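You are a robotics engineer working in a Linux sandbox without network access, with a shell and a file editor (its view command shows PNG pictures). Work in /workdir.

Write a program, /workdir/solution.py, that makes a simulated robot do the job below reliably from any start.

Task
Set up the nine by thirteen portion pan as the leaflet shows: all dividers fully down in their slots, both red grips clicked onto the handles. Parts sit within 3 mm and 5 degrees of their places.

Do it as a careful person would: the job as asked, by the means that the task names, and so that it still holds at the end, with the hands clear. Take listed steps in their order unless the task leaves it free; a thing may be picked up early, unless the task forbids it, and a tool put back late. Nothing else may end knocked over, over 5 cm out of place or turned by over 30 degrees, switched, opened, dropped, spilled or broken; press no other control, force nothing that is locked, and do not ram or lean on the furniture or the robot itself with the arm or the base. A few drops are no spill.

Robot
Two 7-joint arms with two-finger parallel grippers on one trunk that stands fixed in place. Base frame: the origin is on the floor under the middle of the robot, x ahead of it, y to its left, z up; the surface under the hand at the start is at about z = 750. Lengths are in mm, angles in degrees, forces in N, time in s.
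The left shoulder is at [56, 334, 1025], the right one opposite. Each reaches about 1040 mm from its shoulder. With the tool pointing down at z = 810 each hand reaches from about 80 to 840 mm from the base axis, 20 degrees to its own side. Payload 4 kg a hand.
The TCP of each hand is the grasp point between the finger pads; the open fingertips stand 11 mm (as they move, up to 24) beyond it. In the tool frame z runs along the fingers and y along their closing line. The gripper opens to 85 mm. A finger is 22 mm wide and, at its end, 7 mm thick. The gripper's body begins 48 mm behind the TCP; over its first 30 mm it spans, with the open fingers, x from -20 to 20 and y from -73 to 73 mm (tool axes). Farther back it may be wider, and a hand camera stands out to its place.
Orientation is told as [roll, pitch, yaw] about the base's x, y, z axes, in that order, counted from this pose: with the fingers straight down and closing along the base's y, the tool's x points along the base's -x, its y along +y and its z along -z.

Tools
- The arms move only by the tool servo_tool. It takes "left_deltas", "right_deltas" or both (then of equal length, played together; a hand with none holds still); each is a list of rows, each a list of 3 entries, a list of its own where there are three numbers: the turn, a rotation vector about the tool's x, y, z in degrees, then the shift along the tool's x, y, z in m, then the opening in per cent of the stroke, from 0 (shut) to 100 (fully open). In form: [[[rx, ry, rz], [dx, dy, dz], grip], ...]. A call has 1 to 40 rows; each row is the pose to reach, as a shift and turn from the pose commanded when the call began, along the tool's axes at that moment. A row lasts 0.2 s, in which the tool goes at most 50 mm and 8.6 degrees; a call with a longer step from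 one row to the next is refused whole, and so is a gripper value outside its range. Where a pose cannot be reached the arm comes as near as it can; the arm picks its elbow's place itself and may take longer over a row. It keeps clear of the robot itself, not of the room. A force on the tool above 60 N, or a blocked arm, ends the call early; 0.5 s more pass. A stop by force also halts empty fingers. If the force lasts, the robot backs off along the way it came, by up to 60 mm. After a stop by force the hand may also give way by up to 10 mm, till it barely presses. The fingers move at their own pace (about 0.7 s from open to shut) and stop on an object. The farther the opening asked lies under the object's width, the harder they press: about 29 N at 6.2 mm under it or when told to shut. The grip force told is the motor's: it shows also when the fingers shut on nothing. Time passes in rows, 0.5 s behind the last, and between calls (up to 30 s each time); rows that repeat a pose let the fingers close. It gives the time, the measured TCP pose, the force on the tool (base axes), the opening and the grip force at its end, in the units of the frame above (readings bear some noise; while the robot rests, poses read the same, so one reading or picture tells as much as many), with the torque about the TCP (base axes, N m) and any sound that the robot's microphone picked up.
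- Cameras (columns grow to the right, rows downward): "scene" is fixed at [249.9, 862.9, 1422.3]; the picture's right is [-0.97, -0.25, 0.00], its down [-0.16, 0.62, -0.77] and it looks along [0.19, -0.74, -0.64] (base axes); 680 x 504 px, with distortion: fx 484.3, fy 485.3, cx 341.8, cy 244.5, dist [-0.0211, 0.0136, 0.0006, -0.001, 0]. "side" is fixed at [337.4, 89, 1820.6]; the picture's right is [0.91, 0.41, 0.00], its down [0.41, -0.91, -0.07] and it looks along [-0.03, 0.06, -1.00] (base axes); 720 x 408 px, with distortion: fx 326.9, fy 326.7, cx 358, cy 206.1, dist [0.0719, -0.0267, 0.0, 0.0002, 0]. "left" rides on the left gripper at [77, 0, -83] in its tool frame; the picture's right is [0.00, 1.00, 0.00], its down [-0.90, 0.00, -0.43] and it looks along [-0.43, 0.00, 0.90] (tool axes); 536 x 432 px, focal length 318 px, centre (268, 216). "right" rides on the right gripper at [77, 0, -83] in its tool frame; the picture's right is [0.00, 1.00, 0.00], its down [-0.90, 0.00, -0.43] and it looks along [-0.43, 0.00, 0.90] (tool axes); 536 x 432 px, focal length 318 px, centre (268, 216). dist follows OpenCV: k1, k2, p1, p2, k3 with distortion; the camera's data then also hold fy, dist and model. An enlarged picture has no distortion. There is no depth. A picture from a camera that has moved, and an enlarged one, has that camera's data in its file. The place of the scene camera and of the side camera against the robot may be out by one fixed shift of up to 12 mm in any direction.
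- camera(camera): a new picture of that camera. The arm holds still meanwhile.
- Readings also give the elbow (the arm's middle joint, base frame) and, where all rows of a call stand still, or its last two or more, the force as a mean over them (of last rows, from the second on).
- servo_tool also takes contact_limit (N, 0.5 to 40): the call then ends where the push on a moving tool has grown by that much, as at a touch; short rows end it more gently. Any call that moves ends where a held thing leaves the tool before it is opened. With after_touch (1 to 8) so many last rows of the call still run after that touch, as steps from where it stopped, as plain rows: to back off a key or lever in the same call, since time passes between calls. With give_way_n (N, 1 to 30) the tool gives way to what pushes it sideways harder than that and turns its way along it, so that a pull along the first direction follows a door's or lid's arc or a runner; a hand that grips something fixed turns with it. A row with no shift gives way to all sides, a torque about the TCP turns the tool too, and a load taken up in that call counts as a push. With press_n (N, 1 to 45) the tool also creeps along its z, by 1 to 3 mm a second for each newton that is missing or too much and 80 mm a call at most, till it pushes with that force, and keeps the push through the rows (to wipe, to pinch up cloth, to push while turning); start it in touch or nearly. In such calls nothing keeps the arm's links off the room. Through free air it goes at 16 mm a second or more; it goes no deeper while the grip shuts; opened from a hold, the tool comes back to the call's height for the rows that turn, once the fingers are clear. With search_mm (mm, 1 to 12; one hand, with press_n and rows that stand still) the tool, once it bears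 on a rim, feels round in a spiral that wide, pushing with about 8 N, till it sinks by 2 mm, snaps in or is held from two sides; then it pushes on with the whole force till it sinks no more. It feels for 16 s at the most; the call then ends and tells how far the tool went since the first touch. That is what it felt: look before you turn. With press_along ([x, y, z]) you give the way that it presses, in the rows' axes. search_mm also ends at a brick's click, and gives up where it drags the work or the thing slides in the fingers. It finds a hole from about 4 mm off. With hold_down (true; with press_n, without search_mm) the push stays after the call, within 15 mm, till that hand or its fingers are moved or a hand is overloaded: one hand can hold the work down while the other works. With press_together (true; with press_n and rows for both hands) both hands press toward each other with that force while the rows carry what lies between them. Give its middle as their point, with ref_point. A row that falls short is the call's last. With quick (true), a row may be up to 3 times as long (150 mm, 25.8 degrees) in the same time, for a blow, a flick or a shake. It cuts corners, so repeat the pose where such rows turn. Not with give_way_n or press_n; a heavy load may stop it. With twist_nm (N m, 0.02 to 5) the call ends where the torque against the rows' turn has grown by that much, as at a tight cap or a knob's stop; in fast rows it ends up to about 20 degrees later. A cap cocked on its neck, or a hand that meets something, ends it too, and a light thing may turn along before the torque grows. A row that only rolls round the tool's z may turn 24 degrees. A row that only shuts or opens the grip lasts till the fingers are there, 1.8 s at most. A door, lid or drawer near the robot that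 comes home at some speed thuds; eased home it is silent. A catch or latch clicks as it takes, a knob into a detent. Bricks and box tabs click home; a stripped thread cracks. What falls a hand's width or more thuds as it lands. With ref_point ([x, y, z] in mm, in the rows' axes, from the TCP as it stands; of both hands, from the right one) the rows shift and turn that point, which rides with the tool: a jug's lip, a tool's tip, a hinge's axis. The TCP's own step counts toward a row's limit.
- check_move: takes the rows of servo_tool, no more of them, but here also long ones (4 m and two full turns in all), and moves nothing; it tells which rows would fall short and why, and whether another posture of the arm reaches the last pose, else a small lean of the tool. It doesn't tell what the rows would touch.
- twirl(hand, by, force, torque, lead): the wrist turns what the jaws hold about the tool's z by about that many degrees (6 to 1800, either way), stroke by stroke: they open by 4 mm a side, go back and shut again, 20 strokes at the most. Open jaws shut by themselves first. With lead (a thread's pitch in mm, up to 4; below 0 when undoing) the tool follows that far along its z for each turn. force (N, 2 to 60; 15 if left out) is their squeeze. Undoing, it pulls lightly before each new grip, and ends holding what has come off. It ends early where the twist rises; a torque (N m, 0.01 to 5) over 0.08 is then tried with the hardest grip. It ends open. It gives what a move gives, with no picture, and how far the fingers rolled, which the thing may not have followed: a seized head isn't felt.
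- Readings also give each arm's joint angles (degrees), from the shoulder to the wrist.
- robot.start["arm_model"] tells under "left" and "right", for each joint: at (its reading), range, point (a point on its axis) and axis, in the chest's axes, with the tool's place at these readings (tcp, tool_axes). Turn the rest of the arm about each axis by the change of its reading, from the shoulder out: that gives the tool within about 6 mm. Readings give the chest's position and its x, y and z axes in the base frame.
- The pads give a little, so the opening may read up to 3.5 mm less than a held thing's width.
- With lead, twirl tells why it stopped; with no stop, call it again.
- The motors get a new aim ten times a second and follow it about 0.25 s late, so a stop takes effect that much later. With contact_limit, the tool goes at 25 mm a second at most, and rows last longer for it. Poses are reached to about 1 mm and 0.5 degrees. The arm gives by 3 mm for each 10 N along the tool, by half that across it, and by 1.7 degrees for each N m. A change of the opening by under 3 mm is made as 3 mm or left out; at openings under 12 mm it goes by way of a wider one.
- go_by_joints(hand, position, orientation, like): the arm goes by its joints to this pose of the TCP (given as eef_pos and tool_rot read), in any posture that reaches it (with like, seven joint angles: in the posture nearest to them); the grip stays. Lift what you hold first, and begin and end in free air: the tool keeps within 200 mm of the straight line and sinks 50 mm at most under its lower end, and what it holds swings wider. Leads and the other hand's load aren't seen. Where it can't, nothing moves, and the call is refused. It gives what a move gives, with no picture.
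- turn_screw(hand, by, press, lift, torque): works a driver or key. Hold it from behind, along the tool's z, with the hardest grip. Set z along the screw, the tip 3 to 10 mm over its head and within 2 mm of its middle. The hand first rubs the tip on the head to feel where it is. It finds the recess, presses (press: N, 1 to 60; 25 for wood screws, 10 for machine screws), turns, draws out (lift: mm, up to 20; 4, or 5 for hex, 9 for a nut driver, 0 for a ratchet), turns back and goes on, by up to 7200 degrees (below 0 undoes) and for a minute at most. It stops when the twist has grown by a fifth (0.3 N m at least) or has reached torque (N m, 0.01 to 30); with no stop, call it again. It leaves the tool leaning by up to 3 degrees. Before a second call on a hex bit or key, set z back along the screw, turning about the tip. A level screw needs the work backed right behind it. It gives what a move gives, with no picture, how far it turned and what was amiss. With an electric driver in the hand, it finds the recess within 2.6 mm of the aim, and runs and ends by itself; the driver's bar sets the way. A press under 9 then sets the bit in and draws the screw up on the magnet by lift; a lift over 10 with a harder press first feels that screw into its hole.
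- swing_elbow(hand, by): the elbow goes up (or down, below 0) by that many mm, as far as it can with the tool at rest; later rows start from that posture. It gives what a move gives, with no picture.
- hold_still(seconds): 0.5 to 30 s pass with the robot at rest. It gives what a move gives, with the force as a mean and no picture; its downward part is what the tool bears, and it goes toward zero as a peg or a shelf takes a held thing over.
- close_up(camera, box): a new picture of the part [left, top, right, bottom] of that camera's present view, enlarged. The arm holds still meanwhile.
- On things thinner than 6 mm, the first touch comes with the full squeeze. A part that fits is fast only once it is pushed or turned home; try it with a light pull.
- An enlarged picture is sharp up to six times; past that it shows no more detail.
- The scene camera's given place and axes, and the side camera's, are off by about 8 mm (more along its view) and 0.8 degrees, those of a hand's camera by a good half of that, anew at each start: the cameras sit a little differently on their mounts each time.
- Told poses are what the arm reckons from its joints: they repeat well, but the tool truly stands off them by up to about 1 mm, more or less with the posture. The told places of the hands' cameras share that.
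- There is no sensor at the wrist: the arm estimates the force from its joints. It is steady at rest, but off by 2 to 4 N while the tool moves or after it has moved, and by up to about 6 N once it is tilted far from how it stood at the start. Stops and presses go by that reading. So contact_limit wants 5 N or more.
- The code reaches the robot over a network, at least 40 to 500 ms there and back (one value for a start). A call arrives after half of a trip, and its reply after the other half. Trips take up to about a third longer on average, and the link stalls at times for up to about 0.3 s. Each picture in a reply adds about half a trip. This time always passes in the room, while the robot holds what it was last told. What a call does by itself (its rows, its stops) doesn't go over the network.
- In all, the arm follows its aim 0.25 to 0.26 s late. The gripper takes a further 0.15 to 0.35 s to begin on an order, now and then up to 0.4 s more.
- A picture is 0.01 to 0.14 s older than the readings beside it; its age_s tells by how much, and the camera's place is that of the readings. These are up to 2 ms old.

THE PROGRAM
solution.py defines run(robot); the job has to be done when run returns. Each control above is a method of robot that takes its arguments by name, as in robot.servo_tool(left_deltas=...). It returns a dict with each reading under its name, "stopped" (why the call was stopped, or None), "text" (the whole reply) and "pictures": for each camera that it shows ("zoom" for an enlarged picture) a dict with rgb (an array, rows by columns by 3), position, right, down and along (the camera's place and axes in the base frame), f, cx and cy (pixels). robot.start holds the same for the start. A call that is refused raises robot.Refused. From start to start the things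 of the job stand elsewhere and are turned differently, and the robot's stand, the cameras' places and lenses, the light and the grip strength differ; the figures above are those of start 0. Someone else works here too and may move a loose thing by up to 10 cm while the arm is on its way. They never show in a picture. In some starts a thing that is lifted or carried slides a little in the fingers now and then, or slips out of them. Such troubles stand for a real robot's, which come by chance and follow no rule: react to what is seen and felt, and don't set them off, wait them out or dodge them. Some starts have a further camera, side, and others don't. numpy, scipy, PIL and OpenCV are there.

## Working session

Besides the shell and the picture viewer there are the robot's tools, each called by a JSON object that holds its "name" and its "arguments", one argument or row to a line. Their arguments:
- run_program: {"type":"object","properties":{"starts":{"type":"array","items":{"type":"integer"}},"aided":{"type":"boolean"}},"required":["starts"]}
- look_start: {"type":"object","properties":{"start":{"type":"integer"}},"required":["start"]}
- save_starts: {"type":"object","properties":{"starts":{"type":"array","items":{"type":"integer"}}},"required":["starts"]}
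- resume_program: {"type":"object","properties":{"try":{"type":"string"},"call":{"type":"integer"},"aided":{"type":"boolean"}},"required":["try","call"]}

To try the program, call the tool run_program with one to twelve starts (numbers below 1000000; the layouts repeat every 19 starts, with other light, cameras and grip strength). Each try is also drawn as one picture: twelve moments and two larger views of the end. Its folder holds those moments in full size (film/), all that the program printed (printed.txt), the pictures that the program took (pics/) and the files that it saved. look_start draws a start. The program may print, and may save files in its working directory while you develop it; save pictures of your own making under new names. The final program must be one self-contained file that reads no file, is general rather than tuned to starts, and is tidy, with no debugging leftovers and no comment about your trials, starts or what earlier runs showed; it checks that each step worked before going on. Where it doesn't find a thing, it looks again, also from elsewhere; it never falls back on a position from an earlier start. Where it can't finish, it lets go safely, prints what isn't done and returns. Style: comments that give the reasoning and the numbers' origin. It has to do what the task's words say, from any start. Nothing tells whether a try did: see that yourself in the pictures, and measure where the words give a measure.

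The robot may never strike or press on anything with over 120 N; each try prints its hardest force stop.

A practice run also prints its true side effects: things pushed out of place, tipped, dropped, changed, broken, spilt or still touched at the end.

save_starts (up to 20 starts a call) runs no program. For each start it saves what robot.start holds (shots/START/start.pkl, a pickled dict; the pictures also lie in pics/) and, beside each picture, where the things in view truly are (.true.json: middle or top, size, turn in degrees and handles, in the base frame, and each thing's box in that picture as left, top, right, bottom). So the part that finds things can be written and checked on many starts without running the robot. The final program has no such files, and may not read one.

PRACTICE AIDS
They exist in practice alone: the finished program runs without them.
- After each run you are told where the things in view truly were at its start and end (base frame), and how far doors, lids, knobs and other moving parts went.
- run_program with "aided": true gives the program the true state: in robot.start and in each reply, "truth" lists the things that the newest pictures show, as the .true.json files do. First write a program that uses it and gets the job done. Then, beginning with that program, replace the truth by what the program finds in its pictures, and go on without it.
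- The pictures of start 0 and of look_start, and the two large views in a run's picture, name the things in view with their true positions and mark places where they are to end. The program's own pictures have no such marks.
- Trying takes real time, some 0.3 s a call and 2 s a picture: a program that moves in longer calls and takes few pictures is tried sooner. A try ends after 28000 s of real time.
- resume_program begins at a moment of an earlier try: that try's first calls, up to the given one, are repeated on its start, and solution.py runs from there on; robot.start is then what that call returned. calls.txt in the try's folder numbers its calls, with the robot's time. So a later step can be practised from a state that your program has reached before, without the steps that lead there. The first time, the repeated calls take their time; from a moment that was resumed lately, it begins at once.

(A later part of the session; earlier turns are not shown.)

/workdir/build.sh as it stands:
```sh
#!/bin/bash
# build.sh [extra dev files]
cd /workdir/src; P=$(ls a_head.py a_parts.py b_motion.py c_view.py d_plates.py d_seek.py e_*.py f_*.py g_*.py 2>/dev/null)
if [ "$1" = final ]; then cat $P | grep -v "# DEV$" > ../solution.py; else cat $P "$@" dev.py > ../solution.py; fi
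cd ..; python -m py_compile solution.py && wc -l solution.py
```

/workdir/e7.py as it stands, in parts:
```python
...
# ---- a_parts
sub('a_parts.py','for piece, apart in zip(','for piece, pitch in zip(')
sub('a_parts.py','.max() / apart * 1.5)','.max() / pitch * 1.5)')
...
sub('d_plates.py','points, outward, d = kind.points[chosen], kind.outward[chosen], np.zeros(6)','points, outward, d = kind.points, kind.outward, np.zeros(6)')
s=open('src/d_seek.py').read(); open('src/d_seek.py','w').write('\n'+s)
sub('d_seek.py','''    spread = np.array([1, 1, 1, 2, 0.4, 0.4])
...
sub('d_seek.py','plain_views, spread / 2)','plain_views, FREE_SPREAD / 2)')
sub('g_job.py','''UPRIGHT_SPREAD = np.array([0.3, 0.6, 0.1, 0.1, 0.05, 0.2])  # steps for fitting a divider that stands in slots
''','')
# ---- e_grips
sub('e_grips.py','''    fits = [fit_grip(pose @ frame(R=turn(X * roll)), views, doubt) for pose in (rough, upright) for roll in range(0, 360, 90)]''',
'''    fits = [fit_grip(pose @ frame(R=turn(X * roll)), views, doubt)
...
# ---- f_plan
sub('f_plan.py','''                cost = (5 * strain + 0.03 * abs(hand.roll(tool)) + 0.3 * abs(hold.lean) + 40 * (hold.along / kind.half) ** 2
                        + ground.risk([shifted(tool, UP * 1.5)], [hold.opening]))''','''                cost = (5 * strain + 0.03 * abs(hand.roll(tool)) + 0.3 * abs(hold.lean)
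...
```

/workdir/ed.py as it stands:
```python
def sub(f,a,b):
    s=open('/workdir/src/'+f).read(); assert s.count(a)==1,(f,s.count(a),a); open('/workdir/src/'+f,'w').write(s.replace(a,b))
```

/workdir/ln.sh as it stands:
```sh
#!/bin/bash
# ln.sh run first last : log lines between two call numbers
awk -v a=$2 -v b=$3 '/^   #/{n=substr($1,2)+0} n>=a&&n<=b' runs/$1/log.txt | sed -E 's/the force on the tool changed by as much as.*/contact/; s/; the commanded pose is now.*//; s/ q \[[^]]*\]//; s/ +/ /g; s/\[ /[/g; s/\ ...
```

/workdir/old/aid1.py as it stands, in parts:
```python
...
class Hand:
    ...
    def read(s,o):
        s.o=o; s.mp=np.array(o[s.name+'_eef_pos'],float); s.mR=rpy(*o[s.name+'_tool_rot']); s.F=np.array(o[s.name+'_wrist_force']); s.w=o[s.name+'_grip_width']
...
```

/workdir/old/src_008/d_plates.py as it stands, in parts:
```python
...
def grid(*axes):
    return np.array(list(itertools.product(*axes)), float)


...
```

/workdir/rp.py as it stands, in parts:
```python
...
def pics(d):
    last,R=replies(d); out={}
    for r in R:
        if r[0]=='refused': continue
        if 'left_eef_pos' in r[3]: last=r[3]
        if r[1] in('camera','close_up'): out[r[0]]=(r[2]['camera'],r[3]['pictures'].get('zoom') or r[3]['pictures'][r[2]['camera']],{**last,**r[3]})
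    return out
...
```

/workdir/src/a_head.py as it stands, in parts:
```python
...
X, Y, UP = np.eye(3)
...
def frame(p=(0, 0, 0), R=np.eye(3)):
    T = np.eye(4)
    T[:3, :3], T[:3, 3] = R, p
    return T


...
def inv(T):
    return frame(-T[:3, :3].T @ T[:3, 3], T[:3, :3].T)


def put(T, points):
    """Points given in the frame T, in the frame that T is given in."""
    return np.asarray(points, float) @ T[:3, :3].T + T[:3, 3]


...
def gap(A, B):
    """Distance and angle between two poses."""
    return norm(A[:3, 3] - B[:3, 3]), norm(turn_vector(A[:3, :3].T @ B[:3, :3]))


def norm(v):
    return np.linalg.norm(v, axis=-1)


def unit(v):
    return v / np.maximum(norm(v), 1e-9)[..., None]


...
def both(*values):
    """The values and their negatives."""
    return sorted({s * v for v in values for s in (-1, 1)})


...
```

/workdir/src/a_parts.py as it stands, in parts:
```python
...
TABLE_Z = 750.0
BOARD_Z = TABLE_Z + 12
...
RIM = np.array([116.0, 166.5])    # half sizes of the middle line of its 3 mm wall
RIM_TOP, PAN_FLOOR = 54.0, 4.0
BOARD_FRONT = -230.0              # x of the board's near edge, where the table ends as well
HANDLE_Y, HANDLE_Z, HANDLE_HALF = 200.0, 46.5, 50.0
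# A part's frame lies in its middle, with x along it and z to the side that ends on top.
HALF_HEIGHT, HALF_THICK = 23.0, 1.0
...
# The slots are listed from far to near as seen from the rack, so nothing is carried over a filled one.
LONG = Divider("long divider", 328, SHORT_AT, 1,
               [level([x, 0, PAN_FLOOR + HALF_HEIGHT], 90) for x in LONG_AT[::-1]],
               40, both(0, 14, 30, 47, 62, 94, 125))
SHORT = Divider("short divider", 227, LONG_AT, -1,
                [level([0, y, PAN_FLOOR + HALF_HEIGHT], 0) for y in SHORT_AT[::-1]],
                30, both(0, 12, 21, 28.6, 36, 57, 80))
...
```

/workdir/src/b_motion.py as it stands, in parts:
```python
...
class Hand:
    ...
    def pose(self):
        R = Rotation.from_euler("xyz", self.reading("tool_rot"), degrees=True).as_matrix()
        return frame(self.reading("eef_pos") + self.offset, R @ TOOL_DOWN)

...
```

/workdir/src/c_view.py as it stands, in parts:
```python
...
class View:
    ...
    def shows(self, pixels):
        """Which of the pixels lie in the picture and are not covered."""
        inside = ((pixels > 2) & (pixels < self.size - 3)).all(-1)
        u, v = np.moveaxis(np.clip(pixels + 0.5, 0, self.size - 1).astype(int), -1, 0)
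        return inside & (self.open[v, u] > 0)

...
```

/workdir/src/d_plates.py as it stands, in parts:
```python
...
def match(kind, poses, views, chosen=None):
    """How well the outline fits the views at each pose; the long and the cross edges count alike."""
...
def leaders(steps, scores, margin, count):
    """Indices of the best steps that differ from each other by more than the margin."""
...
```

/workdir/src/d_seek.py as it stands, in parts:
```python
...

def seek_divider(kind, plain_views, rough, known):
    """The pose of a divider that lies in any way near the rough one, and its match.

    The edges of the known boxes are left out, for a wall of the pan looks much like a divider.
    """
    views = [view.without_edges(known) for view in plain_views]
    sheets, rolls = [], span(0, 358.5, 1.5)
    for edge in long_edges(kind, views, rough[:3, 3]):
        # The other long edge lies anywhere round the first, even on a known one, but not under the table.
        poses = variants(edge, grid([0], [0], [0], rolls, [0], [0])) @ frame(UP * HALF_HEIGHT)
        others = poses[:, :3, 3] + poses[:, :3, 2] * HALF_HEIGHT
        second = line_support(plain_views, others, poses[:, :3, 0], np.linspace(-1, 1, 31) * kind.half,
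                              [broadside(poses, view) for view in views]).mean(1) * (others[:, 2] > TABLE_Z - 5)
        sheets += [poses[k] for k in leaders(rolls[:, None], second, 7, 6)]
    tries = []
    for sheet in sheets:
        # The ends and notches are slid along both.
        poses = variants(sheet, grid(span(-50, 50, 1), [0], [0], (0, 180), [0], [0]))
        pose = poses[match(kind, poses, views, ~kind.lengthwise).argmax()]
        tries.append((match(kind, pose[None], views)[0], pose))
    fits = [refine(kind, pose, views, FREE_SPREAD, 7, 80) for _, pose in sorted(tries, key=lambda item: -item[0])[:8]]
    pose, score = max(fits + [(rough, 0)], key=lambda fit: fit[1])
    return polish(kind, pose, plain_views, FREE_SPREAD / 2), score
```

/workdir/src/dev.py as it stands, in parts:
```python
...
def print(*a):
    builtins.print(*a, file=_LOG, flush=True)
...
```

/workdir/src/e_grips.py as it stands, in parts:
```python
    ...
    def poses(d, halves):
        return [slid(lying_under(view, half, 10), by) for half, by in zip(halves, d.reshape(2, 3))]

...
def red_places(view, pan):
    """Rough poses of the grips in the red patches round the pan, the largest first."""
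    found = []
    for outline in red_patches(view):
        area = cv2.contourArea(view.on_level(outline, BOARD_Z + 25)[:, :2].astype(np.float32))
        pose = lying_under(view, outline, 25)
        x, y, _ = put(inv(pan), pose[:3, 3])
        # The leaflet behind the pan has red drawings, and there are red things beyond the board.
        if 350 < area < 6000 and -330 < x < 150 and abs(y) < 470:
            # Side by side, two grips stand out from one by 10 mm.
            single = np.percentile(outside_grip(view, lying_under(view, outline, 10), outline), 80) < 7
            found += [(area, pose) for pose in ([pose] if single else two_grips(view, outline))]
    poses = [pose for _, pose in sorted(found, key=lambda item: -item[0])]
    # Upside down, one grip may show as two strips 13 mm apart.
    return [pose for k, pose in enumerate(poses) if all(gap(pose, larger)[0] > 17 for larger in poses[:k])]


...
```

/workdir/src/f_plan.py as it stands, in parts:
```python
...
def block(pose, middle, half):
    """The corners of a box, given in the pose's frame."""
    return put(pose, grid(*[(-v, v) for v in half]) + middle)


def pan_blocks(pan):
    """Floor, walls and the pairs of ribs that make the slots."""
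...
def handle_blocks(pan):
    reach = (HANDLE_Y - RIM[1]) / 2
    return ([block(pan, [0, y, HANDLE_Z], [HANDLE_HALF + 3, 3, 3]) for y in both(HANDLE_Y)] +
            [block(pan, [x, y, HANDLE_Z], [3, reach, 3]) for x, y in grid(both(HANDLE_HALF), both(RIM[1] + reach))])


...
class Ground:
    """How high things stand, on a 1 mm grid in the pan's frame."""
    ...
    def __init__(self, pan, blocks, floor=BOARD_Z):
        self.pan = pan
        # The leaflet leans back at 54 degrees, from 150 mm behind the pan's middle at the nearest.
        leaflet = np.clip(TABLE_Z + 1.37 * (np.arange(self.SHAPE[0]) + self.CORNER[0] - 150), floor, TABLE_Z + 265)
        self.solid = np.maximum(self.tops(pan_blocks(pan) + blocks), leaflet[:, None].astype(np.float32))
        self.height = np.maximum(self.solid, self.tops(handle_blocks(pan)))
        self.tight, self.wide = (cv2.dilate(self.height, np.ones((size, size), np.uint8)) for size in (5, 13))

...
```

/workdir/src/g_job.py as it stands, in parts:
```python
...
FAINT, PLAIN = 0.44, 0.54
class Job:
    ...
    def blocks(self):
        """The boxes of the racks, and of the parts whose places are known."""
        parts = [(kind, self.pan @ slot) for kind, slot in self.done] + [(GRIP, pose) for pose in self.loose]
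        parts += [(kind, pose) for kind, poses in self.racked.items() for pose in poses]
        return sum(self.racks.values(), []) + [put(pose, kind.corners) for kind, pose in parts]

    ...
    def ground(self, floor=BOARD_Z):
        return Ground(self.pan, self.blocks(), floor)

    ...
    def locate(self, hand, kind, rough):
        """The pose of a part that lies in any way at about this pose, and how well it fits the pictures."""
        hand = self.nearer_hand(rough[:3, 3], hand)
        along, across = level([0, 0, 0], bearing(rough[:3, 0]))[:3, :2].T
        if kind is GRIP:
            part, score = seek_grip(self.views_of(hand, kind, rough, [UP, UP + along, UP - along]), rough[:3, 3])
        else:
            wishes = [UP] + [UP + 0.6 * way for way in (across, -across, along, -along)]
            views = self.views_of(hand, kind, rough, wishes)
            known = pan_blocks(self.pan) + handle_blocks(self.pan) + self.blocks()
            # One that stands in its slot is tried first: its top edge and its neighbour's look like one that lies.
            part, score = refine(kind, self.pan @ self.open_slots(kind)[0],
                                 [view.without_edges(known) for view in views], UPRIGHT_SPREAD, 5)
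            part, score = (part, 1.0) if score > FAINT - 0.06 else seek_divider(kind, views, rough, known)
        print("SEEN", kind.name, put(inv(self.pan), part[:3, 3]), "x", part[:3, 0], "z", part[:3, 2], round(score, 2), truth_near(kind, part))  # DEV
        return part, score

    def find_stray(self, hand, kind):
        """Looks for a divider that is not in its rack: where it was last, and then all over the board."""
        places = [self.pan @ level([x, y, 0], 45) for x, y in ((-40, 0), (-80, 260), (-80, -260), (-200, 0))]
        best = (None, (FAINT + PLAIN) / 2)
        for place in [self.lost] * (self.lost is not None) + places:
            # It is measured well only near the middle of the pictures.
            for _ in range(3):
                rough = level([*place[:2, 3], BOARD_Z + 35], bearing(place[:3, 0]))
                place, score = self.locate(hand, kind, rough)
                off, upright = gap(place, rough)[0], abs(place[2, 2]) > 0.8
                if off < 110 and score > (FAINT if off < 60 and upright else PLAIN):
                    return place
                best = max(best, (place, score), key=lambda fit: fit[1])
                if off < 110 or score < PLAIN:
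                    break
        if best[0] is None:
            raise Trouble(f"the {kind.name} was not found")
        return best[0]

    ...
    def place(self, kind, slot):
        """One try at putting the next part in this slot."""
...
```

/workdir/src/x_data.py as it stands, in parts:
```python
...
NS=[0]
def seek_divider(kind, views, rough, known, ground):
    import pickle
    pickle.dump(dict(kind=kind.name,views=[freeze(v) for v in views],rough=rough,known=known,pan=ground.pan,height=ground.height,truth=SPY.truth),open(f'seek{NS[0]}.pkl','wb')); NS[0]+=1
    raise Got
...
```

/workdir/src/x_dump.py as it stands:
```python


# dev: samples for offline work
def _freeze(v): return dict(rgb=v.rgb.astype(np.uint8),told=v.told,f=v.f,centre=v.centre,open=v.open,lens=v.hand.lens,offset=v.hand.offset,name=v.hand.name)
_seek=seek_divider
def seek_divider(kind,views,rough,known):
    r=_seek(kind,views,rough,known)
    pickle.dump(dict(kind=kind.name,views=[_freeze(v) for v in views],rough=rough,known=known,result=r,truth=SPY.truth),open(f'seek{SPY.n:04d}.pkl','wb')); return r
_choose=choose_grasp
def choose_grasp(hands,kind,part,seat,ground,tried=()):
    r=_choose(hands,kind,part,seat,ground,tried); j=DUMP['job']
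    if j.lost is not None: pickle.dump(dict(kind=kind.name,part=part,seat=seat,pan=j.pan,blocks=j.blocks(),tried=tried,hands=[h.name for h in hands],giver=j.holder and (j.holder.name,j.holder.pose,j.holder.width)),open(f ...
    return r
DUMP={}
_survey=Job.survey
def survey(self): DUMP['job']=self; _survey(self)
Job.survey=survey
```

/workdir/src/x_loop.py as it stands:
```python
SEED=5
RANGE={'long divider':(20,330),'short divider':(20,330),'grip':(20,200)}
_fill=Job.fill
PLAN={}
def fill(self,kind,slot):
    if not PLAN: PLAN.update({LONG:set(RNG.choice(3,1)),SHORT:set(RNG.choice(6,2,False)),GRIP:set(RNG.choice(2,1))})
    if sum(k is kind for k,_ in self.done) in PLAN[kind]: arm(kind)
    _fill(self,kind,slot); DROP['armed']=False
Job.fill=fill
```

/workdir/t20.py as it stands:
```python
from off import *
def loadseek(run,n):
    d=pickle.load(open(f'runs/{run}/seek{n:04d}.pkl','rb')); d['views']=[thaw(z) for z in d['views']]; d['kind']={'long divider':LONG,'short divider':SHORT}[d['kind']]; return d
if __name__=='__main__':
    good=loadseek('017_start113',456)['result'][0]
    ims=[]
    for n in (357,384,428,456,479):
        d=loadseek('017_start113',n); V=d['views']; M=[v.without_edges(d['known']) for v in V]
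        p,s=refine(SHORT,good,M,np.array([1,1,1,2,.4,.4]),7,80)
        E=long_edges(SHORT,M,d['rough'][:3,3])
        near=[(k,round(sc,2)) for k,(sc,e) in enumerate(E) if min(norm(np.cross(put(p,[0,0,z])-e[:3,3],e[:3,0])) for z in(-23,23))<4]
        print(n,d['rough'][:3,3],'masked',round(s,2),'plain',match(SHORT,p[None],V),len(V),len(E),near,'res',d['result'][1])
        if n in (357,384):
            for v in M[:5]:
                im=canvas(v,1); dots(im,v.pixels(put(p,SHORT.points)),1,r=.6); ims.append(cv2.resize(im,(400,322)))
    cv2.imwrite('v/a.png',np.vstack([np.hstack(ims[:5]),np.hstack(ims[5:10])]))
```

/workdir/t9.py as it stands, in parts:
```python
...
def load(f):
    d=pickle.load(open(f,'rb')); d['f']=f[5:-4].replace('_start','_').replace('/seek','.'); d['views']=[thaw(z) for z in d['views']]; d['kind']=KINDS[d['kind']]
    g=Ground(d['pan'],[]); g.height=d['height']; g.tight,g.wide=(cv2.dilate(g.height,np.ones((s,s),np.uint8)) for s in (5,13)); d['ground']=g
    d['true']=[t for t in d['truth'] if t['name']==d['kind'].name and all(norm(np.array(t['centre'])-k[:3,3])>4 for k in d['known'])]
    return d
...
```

```bash
cd /workdir && ./ln.sh 027_start146 243 250 120; ./ln.sh 027_start146 336 344 120; python - <<'EOF'
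from t17 import *
P=pics('027_start146')
for n in (335,337,338,405):
    if n in P: print(n,[(t['centre'],t['tilt']) for t in P[n][2]['truth'] if t['name']=='short divider' and t['centre'][0]<560])
EOF
grep -n "PICK short" runs/027_start146/log.txt | cut -c1-140 | head -9
```

```text
 #243 587s l [559.6 -100.1 868. ] [1 -1 180] F [3 -1 1] w 16.1 
 #244 camera left 
last look [0. 1.1 0. ] 0.43 [0.9]
 #245 589s l [559.9 -99.3 857.9] [1 -1 179] F [3 0 1] w 16.1 
 #246 591s l [559.1 -100. 813.3] [1 -1 180] F [3 0 2] w 16.1 cl7 
 #247 593s l [558.5 -102. 813.9] [2 -1 180] F [2 -2 0] w 2.1 
 #248 597s l [559.1 -100.1 888. ] [1 -1 180] F [4 0 -3] w 2.1 cl20 
 #249 601s l [665.1 263.4 885.6] [0 0 180] F [3 1 0] w 2.1 
post cost 0.9
 #250 607s r [608.9 106.5 1088.6] [-38 21 164] F [1 1 0] w 85.0 
 #336 814s r [419.9 -601.7 1059.8] [0 0 -180] F [0 0 -1] w 85.0 
 #337 818s l [515.6 -153. 869.5] [0 0 180] F [2 0 1] w 16.1 
 #338 camera left 
last look [0. -0.4 -0. ] 0.44 [0.9]
 #339 820s l [515.7 -153.4 859.4] [0 0 180] F [3 1 1] w 16.1 
 #340 823s l [515.5 -153.7 814.6] [0 0 179] F [4 1 3] w 16.1 cl7 
 #341 824s l [515.2 -154.5 814.7] [0 0 179] F [3 -1 1] w 2.1 
 #342 827s l [515.8 -154.2 885.9] [0 0 179] F [4 -1 -2] w 2.1 
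 #343 830s l [622.9 169.2 885.9] [0 0 180] F [3 0 1] w 2.1 
post cost 0.9
 #344 836s r [608.8 11.8 1089.2] [-38 20 164] F [0 0 -2] w 85.0 
335 [([537.0, -157.0, 793.0], 4), ([537.0, -187.0, 793.0], 5), ([537.0, -217.0, 793.0], 6), ([537.0, -248.0, 793.0], 0)]
338 [([537.0, -157.0, 793.0], 4), ([537.0, -187.0, 793.0], 5), ([537.0, -217.0, 793.0], 6), ([537.0, -248.0, 793.0], 0)]
405 [([536.0, -213.0, 793.0], 6), ([536.0, -244.0, 793.0], 0)]
249:PICK short divider left [ 537.1 -104.6  793. ] {'roll': 0, 'along': 21, 'lean': 0, 'depth': 25, 'skew': 0}
285:PICK short divider left [ 537.4 -104.7  790.2] {'roll': 0, 'along': 21, 'lean': 0, 'depth': 25, 'skew': 0}
322:PICK short divider left [ 537.7 -101.6  791.6] {'roll': 0, 'along': 21, 'lean': 0, 'depth': 25, 'skew': 0}
369:PICK short divider left [ 536.1 -128.8  793. ] {'roll': 0, 'along': 21, 'lean': 0, 'depth': 25, 'skew': 0}
403:PICK short divider left [587.3  28.6 823.3] {'roll': 0, 'along': -21, 'lean': 0, 'depth': 25, 'skew': 0}
449:PICK short divider left [ 536.7 -153.2  793. ] {'roll': 0, 'along': -21, 'lean': 0, 'depth': 25, 'skew': 0}
496:PICK short divider right [ 536.3 -183.1  793. ] {'roll': 0, 'along': -21, 'lean': 10, 'depth': 15, 'skew': 0}
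543:PICK short divider right [ 535.  -207.9  793. ] {'roll': 0, 'along': -21, 'lean': 5, 'depth': 25, 'skew': 0}
```

```bash
cd /workdir && cat > t43.py <<'EOF'
from off import *
K={'long divider':LONG,'short divider':SHORT}
rows=[]
for f in sorted(glob.glob('runs/0[12][4-9]*/seek*.pkl')):
    d=pickle.load(open(f,'rb')); kind=K[d['kind']]
    if not d.get('truth'): continue
    p,s=d['result']; known=d['known']
    floor=known[0]; pan=frame(floor.mean(0)-UP*2,np.array([unit(floor[4]-floor[0]),unit(floor[2]-floor[0]),UP]).T)
    ts=[t for t in d['truth'] if t['name']==kind.name]
    kc=[c.mean(0) for c in known if abs(norm(c[4]-c[0])-2*kind.half)<1]
    strays=[t for t in ts if all(norm(t['centre']-c)>9 for c in kc)]
    near=[t for t in strays if norm((t['centre']-d['rough'][:3,3])[:2])<110]
    ok=any(norm(t['centre']-p[:3,3])<12 for t in strays)
    c=put(inv(pan)@p,kind.corners); mid=c.mean(0)
    over=(c[:,0]>-222)&(c[:,0]<122)&(c[:,1]>-434)&(c[:,1]<390)
    low=(c[:,2]+12*~over).min()
    rows.append(dict(f=f,ok=ok,near=bool(near),s=s,low=low,mid=mid,up=abs(p[2,2])))
pickle.dump(rows,open('held/seekrows.pkl','wb'))
good=[r for r in rows if r['ok']]; bad=[r for r in rows if not r['ok']]
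print(len(good),'good: low',np.percentile([r['low'] for r in good],[0,2,10,50]),'x',np.percentile([r['mid'][0] for r in good],[0,100]),'s up',np.percentile([r['s'] for r in good if r['up']>.8],[0,10,50]),'s flat',np.percentile([r['s'] for r in good if r['up']<=.8],[0,10,50]))
print(len(bad),'bad; impossible',sum(r['low']<-7 or not -235<r['mid'][0]<150 for r in bad))
for r in bad:
    imp=r['low']<-7 or not -235<r['mid'][0]<150
    if r['near'] or (r['s']>.44 and not imp): print(r['f'][5:-4],'NEAR' if r['near'] else '','imp' if imp else '',round(r['s'],2),r['mid'].round(),round(r['low']),round(r['up'],1))
EOF
python t43.py
```

```text
240 good: low [-7.71 -1.88 -0.77  2.88] x [-209.71   51.41] s up [0.49 0.51 0.56] s flat [0.48 0.73 0.79]
83 bad; impossible 44
017_start113/seek0384 NEAR  0.52 [-114. -336.   33.] 12 0.9
017_start113/seek0406   0.48 [ 15. 373.   1.] 2 0.1
017_start113/seek0417   0.44 [ 17. 373.  -2.] 2 0.0
017_start113/seek0428 NEAR  0.45 [-112. -346.   63.] 52 0.4
017_start113/seek0479 NEAR  0.46 [-112. -421.   22.] -1 1.0
017_start113/seek0514   0.48 [ 15. 373.   1.] 2 0.1
017_start113/seek0525   0.47 [ 17. 374.  -2.] 1 0.0
017_start113/seek0538 NEAR  0.4 [-208.  -88.   -0.] 0 0.1
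017_start113/seek0583   0.47 [-204.  170.   59.] 35 1.0
017_start113/seek0668   0.46 [ 11. 372.   1.] 2 0.1
017_start113/seek0678   0.46 [ 15. 374.  -3.] -1 0.0
017_start113/seek0689 NEAR imp 0.42 [-278.  -44.   64.] 52 1.0
017_start113/seek0755   0.44 [-219.  219.   19.] 9 0.9
017_start113/seek0780   0.48 [ 13. 372.   1.] 2 0.1
017_start113/seek0791   0.48 [ 15. 373.  -2.] 1 0.1
017_start113/seek0803 NEAR  0.51 [-109. -325.   28.] 5 1.0
018_start120/seek0299 NEAR  0.65 [ 2. 94. 45.] 40 0.1
018_start120/seek0324 NEAR  0.64 [ 1. 95. 45.] 42 0.0
018_start120/seek0349 NEAR  0.64 [ 3. 95. 45.] 42 0.0
018_start120/seek0371 NEAR  0.66 [ 1. 94. 45.] 43 0.0
018_start120/seek0397 NEAR  0.63 [ 2. 95. 45.] 43 0.0
018_start120/seek0424 NEAR  0.64 [ 3. 95. 45.] 43 0.0
018_start120/seek0485 NEAR  0.51 [13. 58. 47.] 24 1.0
024_start131/seek0294 NEAR  0.57 [-116. -420.   -2.] -2 0.0
024_start132/seek0488 NEAR  0.56 [-118. -420.   -1.] 3 0.2
024_start132/seek0526 NEAR  0.52 [-117. -420.   -1.] 2 0.1
024_start132/seek0548   0.48 [ 16. 374.  -0.] 2 0.1
024_start133/seek0070 NEAR imp 0.49 [-241.   89.    8.] -2 0.9
024_start133/seek0094 NEAR imp 0.51 [-241.  123.   11.] 1 0.9
027_start146/seek0427 NEAR imp 0.51 [-116. -419.   -5.] -11 0.1
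027_start146/seek0529   0.48 [-206. -333.   -5.] -7 0.0
027_start146/seek0561   0.56 [ 6.  3. 47.] 44 0.0
027_start146/seek0614   0.49 [-206. -337.   -5.] -6 0.0
027_start146/seek0677   0.5 [-206. -336.   -6.] -6 0.0
027_start146/seek0834 NEAR  0.47 [-112. -419.   -3.] -5 0.1
```

```bash
cd /workdir && cp -r src old/src_027 && cat > /tmp/e.py <<'EOF'
from ed import sub
sub('a_parts.py','''BOARD_FRONT = -230.0              # x of the board's near edge, where the table ends as well
''','''BOARD_MIDDLE, BOARD_HALF = np.array([-50.0, -22, -6]), np.array([180.0, 420, 6])
BOARD_FRONT = BOARD_MIDDLE[0] - BOARD_HALF[0]  # the table ends here as well
LEAFLET_X = 150.0                 # at the nearest
''')
sub('f_plan.py','''        # The leaflet leans back at 54 degrees, from 150 mm behind the pan's middle at the nearest.
        leaflet = np.clip(TABLE_Z + 1.37 * (np.arange(self.SHAPE[0]) + self.CORNER[0] - 150), floor, TABLE_Z + 265)
''','''        behind = np.arange(self.SHAPE[0]) + self.CORNER[0] - LEAFLET_X
        leaflet = np.clip(TABLE_Z + 1.37 * behind, floor, TABLE_Z + 265)  # it leans back at 54 degrees
''')
sub('e_grips.py','''-330 < x < 150 and''','''-330 < x < LEAFLET_X and''')
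sub('d_seek.py','''def seek_divider(kind, plain_views, rough, known):
''','''def credit(kind, pose, pan):
    """What is added to the match of a stray divider, so that all ways of lying compare fairly."""
    corners = put(inv(pan) @ pose, kind.corners)
    x, over_board = corners[:, 0].mean(), (np.abs(corners - BOARD_MIDDLE) < BOARD_HALF - 8)[:, :2].all(1)
    if (corners[over_board, 2] < -9).any() or not BOARD_FRONT < x < LEAFLET_X:
        return -1.0
    # Upright it mirrors the wood and matches less; it stays up only in a rack, or in or against the pan.
    return 0.1 * (abs(pose[2, 2]) > 0.8 and x > -RIM[0] - 2 * HALF_HEIGHT)


def seek_divider(kind, plain_views, rough, known, pan):
''')
sub('d_seek.py','''        tries.append((match(kind, pose[None], views)[0], pose))
''','''        tries.append((match(kind, pose[None], views)[0] + credit(kind, pose, pan), pose))
''')
sub('d_seek.py','''    pose, score = max(fits + [(rough, 0)], key=lambda fit: fit[1])
''','''    pose, score = max([(pose, score + credit(kind, pose, pan)) for pose, score in fits] + [(rough, 0)],
                      key=lambda fit: fit[1])
''')
EOF
python /tmp/e.py; cat > t44.py <<'EOF'
from t20 import *
import multiprocessing as mp
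cv2.setNumThreads(1)
def job(r):
    f=r['f']; d=loadseek(f.split('/')[1],int(f[-8:-4])); kind=d['kind']; known=d['known']
    floor=known[0]; pan=frame(floor.mean(0)-UP*2,np.array([unit(floor[4]-floor[0]),unit(floor[2]-floor[0]),UP]).T)
    ts=[t for t in d['truth'] if t['name']==kind.name]
    kc=[c.mean(0) for c in known if abs(norm(c[4]-c[0])-2*kind.half)<1]
    strays=[t for t in ts if all(norm(t['centre']-c)>9 for c in kc)]
    p,s=seek_divider(kind,d['views'],d['rough'],known+[block(pan,BOARD_MIDDLE,BOARD_HALF)],pan)
    return dict(r,ok2=any(norm(t['centre']-p[:3,3])<12 for t in strays),s2=s,mid2=put(inv(pan),p[:3,3]),up2=abs(p[2,2]),off=gap(p,d['rough'])[0],tr=[(put(inv(pan),t['centre']).round(),t['tilt']) for t in strays])
if __name__=='__main__':
    rows=pickle.load(open('held/seekrows.pkl','rb'))
    rows=[r for k,r in enumerate(rows) if not r['ok'] or r['s']<.68 or k%4==0]
    print(len(rows),flush=True)
    with mp.Pool(2) as pool: out=pool.map(job,rows,1)
    pickle.dump(out,open('held/seekrows2.pkl','wb'))
EOF
cat > t45.py <<'EOF'
import pickle,numpy as np
out=pickle.load(open('held/seekrows2.pkl','rb'))
g=[r for r in out if r['ok2']]; b=[r for r in out if not r['ok2']]
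print('good',len(g),'was',sum(r['ok'] for r in out),'scores',np.percentile([r['s2'] for r in g],[0,2,5,10,50]).round(2))
print('bad scores',np.sort([r['s2'] for r in b]).round(2)[-30:])
for r in out:
    if (not r['ok2'] and (r['near'] or r['s2']>.53)) or (r['ok2'] and r['s2']<.58): print(r['f'][5:-4],'OK' if r['ok2'] else 'bad','wasok' if r['ok'] else '','NEAR' if r['near'] else '',round(r['s2'],2),r['mid2'].round(),round(r['up2'],1),round(r['off']),[(list(map(int,a)),b) for a,b in r['tr']][:2])
EOF
time OMP_NUM_THREADS=1 OPENBLAS_NUM_THREADS=1 python t44.py; python t45.py
```

```text
180
Still running in the background as job /tmp/bash_jobs.1000/e56bba787dfb (pid 10707).
```

```bash
cat /tmp/bash_jobs.1000/e56bba787dfb/stdout /tmp/bash_jobs.1000/e56bba787dfb/stderr
```

```text
180
good 123 was 97 scores [0.5  0.51 0.59 0.61 0.72]
bad scores [0.38 0.39 0.39 0.39 0.39 0.39 0.4  0.41 0.41 0.42 0.42 0.42 0.44 0.46
 0.46 0.47 0.47 0.48 0.49 0.52 0.53 0.53 0.55 0.55 0.58 0.6  0.62 0.63
 0.64 0.65]
014_start100/seek0067 OK wasok NEAR 0.57 [-39. 222.  27.] 1.0 31 [([-39, 222, 28], 9)]
015_start110/seek0346 OK wasok NEAR 0.57 [-106. -375.   24.] 0.7 13 [([-108, -374, 25], 44)]
017_start113/seek0678 bad   0.58 [ -4. 167.  23.] 1.0 206 [([-118, -229, 6], 102)]
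018_start120/seek0299 bad  NEAR 0.65 [ 1. 94. 45.] 0.1 26 [([1, 69, 27], 1)]
018_start120/seek0324 bad  NEAR 0.63 [ 2. 95. 45.] 0.0 10 [([0, 71, 27], 0)]
018_start120/seek0424 bad  NEAR 0.64 [ 3. 95. 45.] 0.0 10 [([0, 70, 27], 0)]
018_start120/seek0485 bad  NEAR 0.62 [13. 58. 47.] 1.0 18 [([0, 58, 50], 0)]
024_start131/seek0294 OK  NEAR 0.51 [-109. -312.   27.] 0.5 9 [([-109, -313, 26], 55)]
024_start132/seek0488 OK  NEAR 0.5 [-106. -374.   25.] 0.6 12 [([-106, -374, 26], 53)]
024_start132/seek0516 bad wasok  0.6 [   1. -173.   30.] 1.0 261 [([-106, -375, 26], 53)]
024_start132/seek0526 OK  NEAR 0.51 [-106. -374.   25.] 0.6 10 [([-106, -375, 26], 53)]
024_start132/seek0570 OK wasok NEAR 0.51 [-106. -374.   26.] 0.6 10 [([-106, -375, 26], 53)]
027_start146/seek0427 bad  NEAR 0.53 [-110. -387.   28.] 1.0 34 [([-110, -355, 31], 4)]
027_start146/seek0561 bad   0.55 [ 3.  3. 47.] 0.0 207 [([-105, -356, 31], 4)]
027_start146/seek0614 bad   0.55 [-115.  -55.   23.] 1.0 102 [([-105, -356, 31], 4)]

real	11m1.629s
user	21m39.631s
sys	0m0.907s
```

```bash
cd /workdir && sed -n '/^def leaders/,/^def /p' src/d_plates.py | head -14; cat > /tmp/e.py <<'EOF'
from ed import sub
s=open('src/d_seek.py').read()
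a=s.index('def credit'); b=s.index('def seek_divider')
s=s[:a]+'''def credit(kind, pose, ground):
    """What is added to the match of a stray divider, so that all ways of lying compare fairly."""
    corners = put(inv(ground.pan) @ pose, kind.corners)
    x, over_board = corners[:, 0].mean(), (np.abs(corners - BOARD_MIDDLE) < BOARD_HALF - 8)[:, :2].all(1)
    if (corners[over_board, 2] < -9).any() or not BOARD_FRONT < x < LEAFLET_X:
        return -1.0
    # Upright it mirrors the wood and matches less; it stays up only in a rack, or in or against the pan.
    upright = abs(pose[2, 2]) > 0.8 and x > -RIM[0] - 2 * HALF_HEIGHT
    # An edge that runs along the top of a wall or of another divider is likely to be just that.
    edges = put(pose, grid(both(HALF_HEIGHT), [0], np.linspace(-1, 1, 21) * kind.half)[:, ::-1]).reshape(2, -1, 3)
    on_tops = (np.abs(ground.over(edges, ground.wide)) < 12) & (edges[..., 2] > BOARD_Z + 38)
    return 0.1 * upright - 0.1 * (on_tops.mean(1).max() > 0.8)


'''+s[b:]
s=s.replace('rough, known, pan):','rough, known, ground):').replace('credit(kind, pose, pan)','credit(kind, pose, ground)')
s=s.replace('''        sheets += [poses[k] for k in leaders(rolls[:, None], second, 7, 6)]
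''','''        # Straight down is always tried, for the lower edge of one that stands hardly shows.
        sheets += [poses[k] for k in [len(rolls) // 2, *leaders(rolls[:, None], second, 7, 6)]]
''')
open('src/d_seek.py','w').write(s)
s=open('t44.py').read()
s=s.replace("BOARD_HALF)],pan)","BOARD_HALF)],Ground(pan,known[len(pan_blocks(pan)+handle_blocks(pan)):]))")
s=s.replace("""rows=pickle.load(open('held/seekrows.pkl','rb'))
    rows=[r for k,r in enumerate(rows) if not r['ok'] or r['s']<.68 or k%4==0]""","""rows=pickle.load(open('held/seekrows2.pkl','rb'))
    rows=[r for k,r in enumerate(rows) if (r['s2']>.45 if not r['ok2'] else r['s2']<.66 or k%5==0)]""").replace("open('held/seekrows2.pkl','wb')","open('held/seekrows3.pkl','wb')")
open('t44.py','w').write(s)
EOF
python /tmp/e.py; sed -i 's/seekrows2/seekrows3/' t45.py; time OMP_NUM_THREADS=1 OPENBLAS_NUM_THREADS=1 python t44.py; python t45.py
```

```text
def leaders(steps, scores, margin, count):
    """Indices of the best steps that differ from each other by more than the margin."""
    chosen = []
    for k in np.argsort(-scores)[:4000]:
        if all((np.abs(steps[k] - steps[j]) > margin).any() for j in chosen):
            chosen.append(k)
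            if len(chosen) == count:
                break
    return chosen


def fit_in_plane(kind, guess, views, slide, sink, pivot):
75
good 63 was 45 scores [0.5  0.51 0.51 0.57 0.64]
bad scores [0.42 0.45 0.46 0.46 0.46 0.47 0.48 0.48 0.5  0.53 0.56 0.62]
014_start100/seek0067 OK wasok NEAR 0.57 [-39. 222.  26.] 1.0 31 [([-39, 222, 28], 9)]
015_start110/seek0346 OK wasok NEAR 0.57 [-106. -375.   24.] 0.7 13 [([-108, -374, 25], 44)]
017_start113/seek0678 bad   0.56 [ -7. 165.  20.] 1.0 209 [([-118, -229, 6], 102)]
018_start120/seek0485 bad  NEAR 0.62 [13. 58. 47.] 1.0 18 [([0, 58, 50], 0)]
024_start131/seek0294 OK  NEAR 0.51 [-109. -312.   27.] 0.5 9 [([-109, -313, 26], 55)]
024_start132/seek0488 OK  NEAR 0.5 [-106. -374.   25.] 0.6 12 [([-106, -374, 26], 53)]
024_start132/seek0516 OK wasok  0.53 [-106. -375.   26.] 0.5 194 [([-106, -375, 26], 53)]
024_start132/seek0526 OK  NEAR 0.51 [-106. -374.   25.] 0.6 10 [([-106, -375, 26], 53)]
024_start132/seek0570 OK wasok NEAR 0.51 [-106. -374.   26.] 0.6 10 [([-106, -375, 26], 53)]
real	5m32.383s
user	10m52.575s
sys	0m0.742s
```

```bash
cd /workdir && cat > /tmp/e.py <<'EOF'
from ed import sub
sub('d_seek.py','''    upright = abs(pose[2, 2]) > 0.8 and x > -RIM[0] - 2 * HALF_HEIGHT
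''','''    upright = abs(pose[2, 2]) * (x > -RIM[0] - 2 * HALF_HEIGHT)
''')
sub('d_seek.py','''(np.abs(ground.over(edges, ground.wide)) < 12) & (edges[..., 2] > BOARD_Z + 38)''','''(ground.over(edges, ground.wide) < 12) & (edges[..., 2] > BOARD_Z + 38)''')
sub('g_job.py','''            known = pan_blocks(self.pan) + handle_blocks(self.pan) + self.blocks()
''','''            known = [block(self.pan, BOARD_MIDDLE, BOARD_HALF), *pan_blocks(self.pan), *handle_blocks(self.pan),
                     *self.blocks()]
''')
sub('g_job.py','''            part, score = (part, 1.0) if score > FAINT - 0.06 else seek_divider(kind, views, rough, known)
''','''            part, score = (part, 1) if score > FAINT - 0.06 else seek_divider(kind, views, rough, known, self.ground())
''')
sub('g_job.py','''        best = (None, (FAINT + PLAIN) / 2)
''','''        best = (None, PLAIN - 0.04)
''')
sub('g_job.py','''                off, upright = gap(place, rough)[0], abs(place[2, 2]) > 0.8
                if off < 110 and score > (FAINT if off < 60 and upright else PLAIN):
                    return place
                best = max(best, (place, score), key=lambda fit: fit[1])
                if off < 110 or score < PLAIN:
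                    break
''','''                best = max(best, (place, score), key=lambda fit: fit[1])
                if score < PLAIN:
                    break
                if gap(place, rough)[0] < 100:
                    return place
''')
sub('x_dump.py','''def seek_divider(kind,views,rough,known):
    r=_seek(kind,views,rough,known)''','''def seek_divider(kind,views,rough,known,ground):
    r=_seek(kind,views,rough,known,ground); known=known[1:]''')
s=open('t44.py').read()
s=s.replace("open('held/seekrows2.pkl','rb')","open('held/seekrows3.pkl','rb')").replace("open('held/seekrows3.pkl','wb')","open('held/seekrows4.pkl','wb')").replace("r['s2']<.66 or k%5==0","r['s2']<.62")
open('t44.py','w').write(s)
EOF
python /tmp/e.py; sed -i 's/seekrows3/seekrows4/' t45.py; time OMP_NUM_THREADS=1 OPENBLAS_NUM_THREADS=1 python t44.py; python t45.py
```

```text
27
good 16 was 10 scores [0.54 0.54 0.54 0.55 0.6 ]
bad scores [0.44 0.45 0.45 0.45 0.47 0.48 0.48 0.48 0.5  0.55 0.62]
014_start100/seek0067 OK wasok NEAR 0.56 [-39. 222.  26.] 1.0 31 [([-39, 222, 28], 9)]
017_start113/seek0678 bad   0.55 [ -7. 165.  20.] 1.0 209 [([-118, -229, 6], 102)]
018_start120/seek0485 bad  NEAR 0.62 [13. 58. 47.] 1.0 18 [([0, 58, 50], 0)]
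024_start131/seek0294 OK  NEAR 0.54 [-109. -312.   27.] 0.5 9 [([-109, -313, 26], 55)]
024_start132/seek0488 OK  NEAR 0.54 [-106. -374.   25.] 0.6 12 [([-106, -374, 26], 53)]
024_start132/seek0516 OK wasok  0.58 [-106. -375.   26.] 0.5 194 [([-106, -375, 26], 53)]
024_start132/seek0526 OK  NEAR 0.55 [-106. -374.   25.] 0.6 10 [([-106, -375, 26], 53)]
024_start132/seek0570 OK wasok NEAR 0.55 [-106. -374.   26.] 0.6 10 [([-106, -375, 26], 53)]
real	1m57.541s
user	3m45.695s
sys	0m0.449s
```

```bash
cd /workdir && cat > /tmp/e.py <<'EOF'
from ed import sub
sub('d_seek.py','''    if (corners[over_board, 2] < -9).any() or not BOARD_FRONT < x < LEAFLET_X:
''','''    in_a_wall = (ground.over(put(pose, kind.cloud), ground.tight) < -9).mean() > 0.4
    if in_a_wall or (corners[over_board, 2] < -9).any() or not BOARD_FRONT < x < LEAFLET_X:
''')
EOF
python /tmp/e.py; cat > t46.py <<'EOF'
from off import *
K={'long divider':LONG,'short divider':SHORT}
res=[]
for r in pickle.load(open('held/seekrows.pkl','rb')):
    if not r['ok']: continue
    d=pickle.load(open(r['f'],'rb')); kind=K[d['kind']]; known=d['known']; p=d['result'][0]
    floor=known[0]; pan=frame(floor.mean(0)-UP*2,np.array([unit(floor[4]-floor[0]),unit(floor[2]-floor[0]),UP]).T)
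    g=Ground(pan,known[len(pan_blocks(pan)+handle_blocks(pan)):])
    c=credit(kind,p,g); w=(g.over(put(p,kind.cloud),g.tight)<-9).mean(); res.append(w)
    if c<-.02 or w>.25: print(r['f'],round(r['s'],2),round(c,2),round(w,2),r['mid'].round(),round(r['up'],1))
print(np.percentile(res,[50,90,100]))
EOF
python t46.py
```

```text
runs/018_start113/seek0546.pkl 0.53 0.1 0.39 [ -37. -205.   17.] 1.0
runs/018_start119/seek0460.pkl 0.83 -0.1 0.0 [ -21. -195.   51.] 0.0
[0.   0.14 0.39]
```

```bash
cd /workdir && sed -i 's/ground.tight) < -9).mean() > 0.4/ground.tight) < -9).mean() > 0.55/' src/d_seek.py && sed -i 's/^SEED=5/SEED=5/' src/x_loop.py && ./build.sh x_dump.py x_force.py x_loop.py
```

```text
2359 solution.py
```

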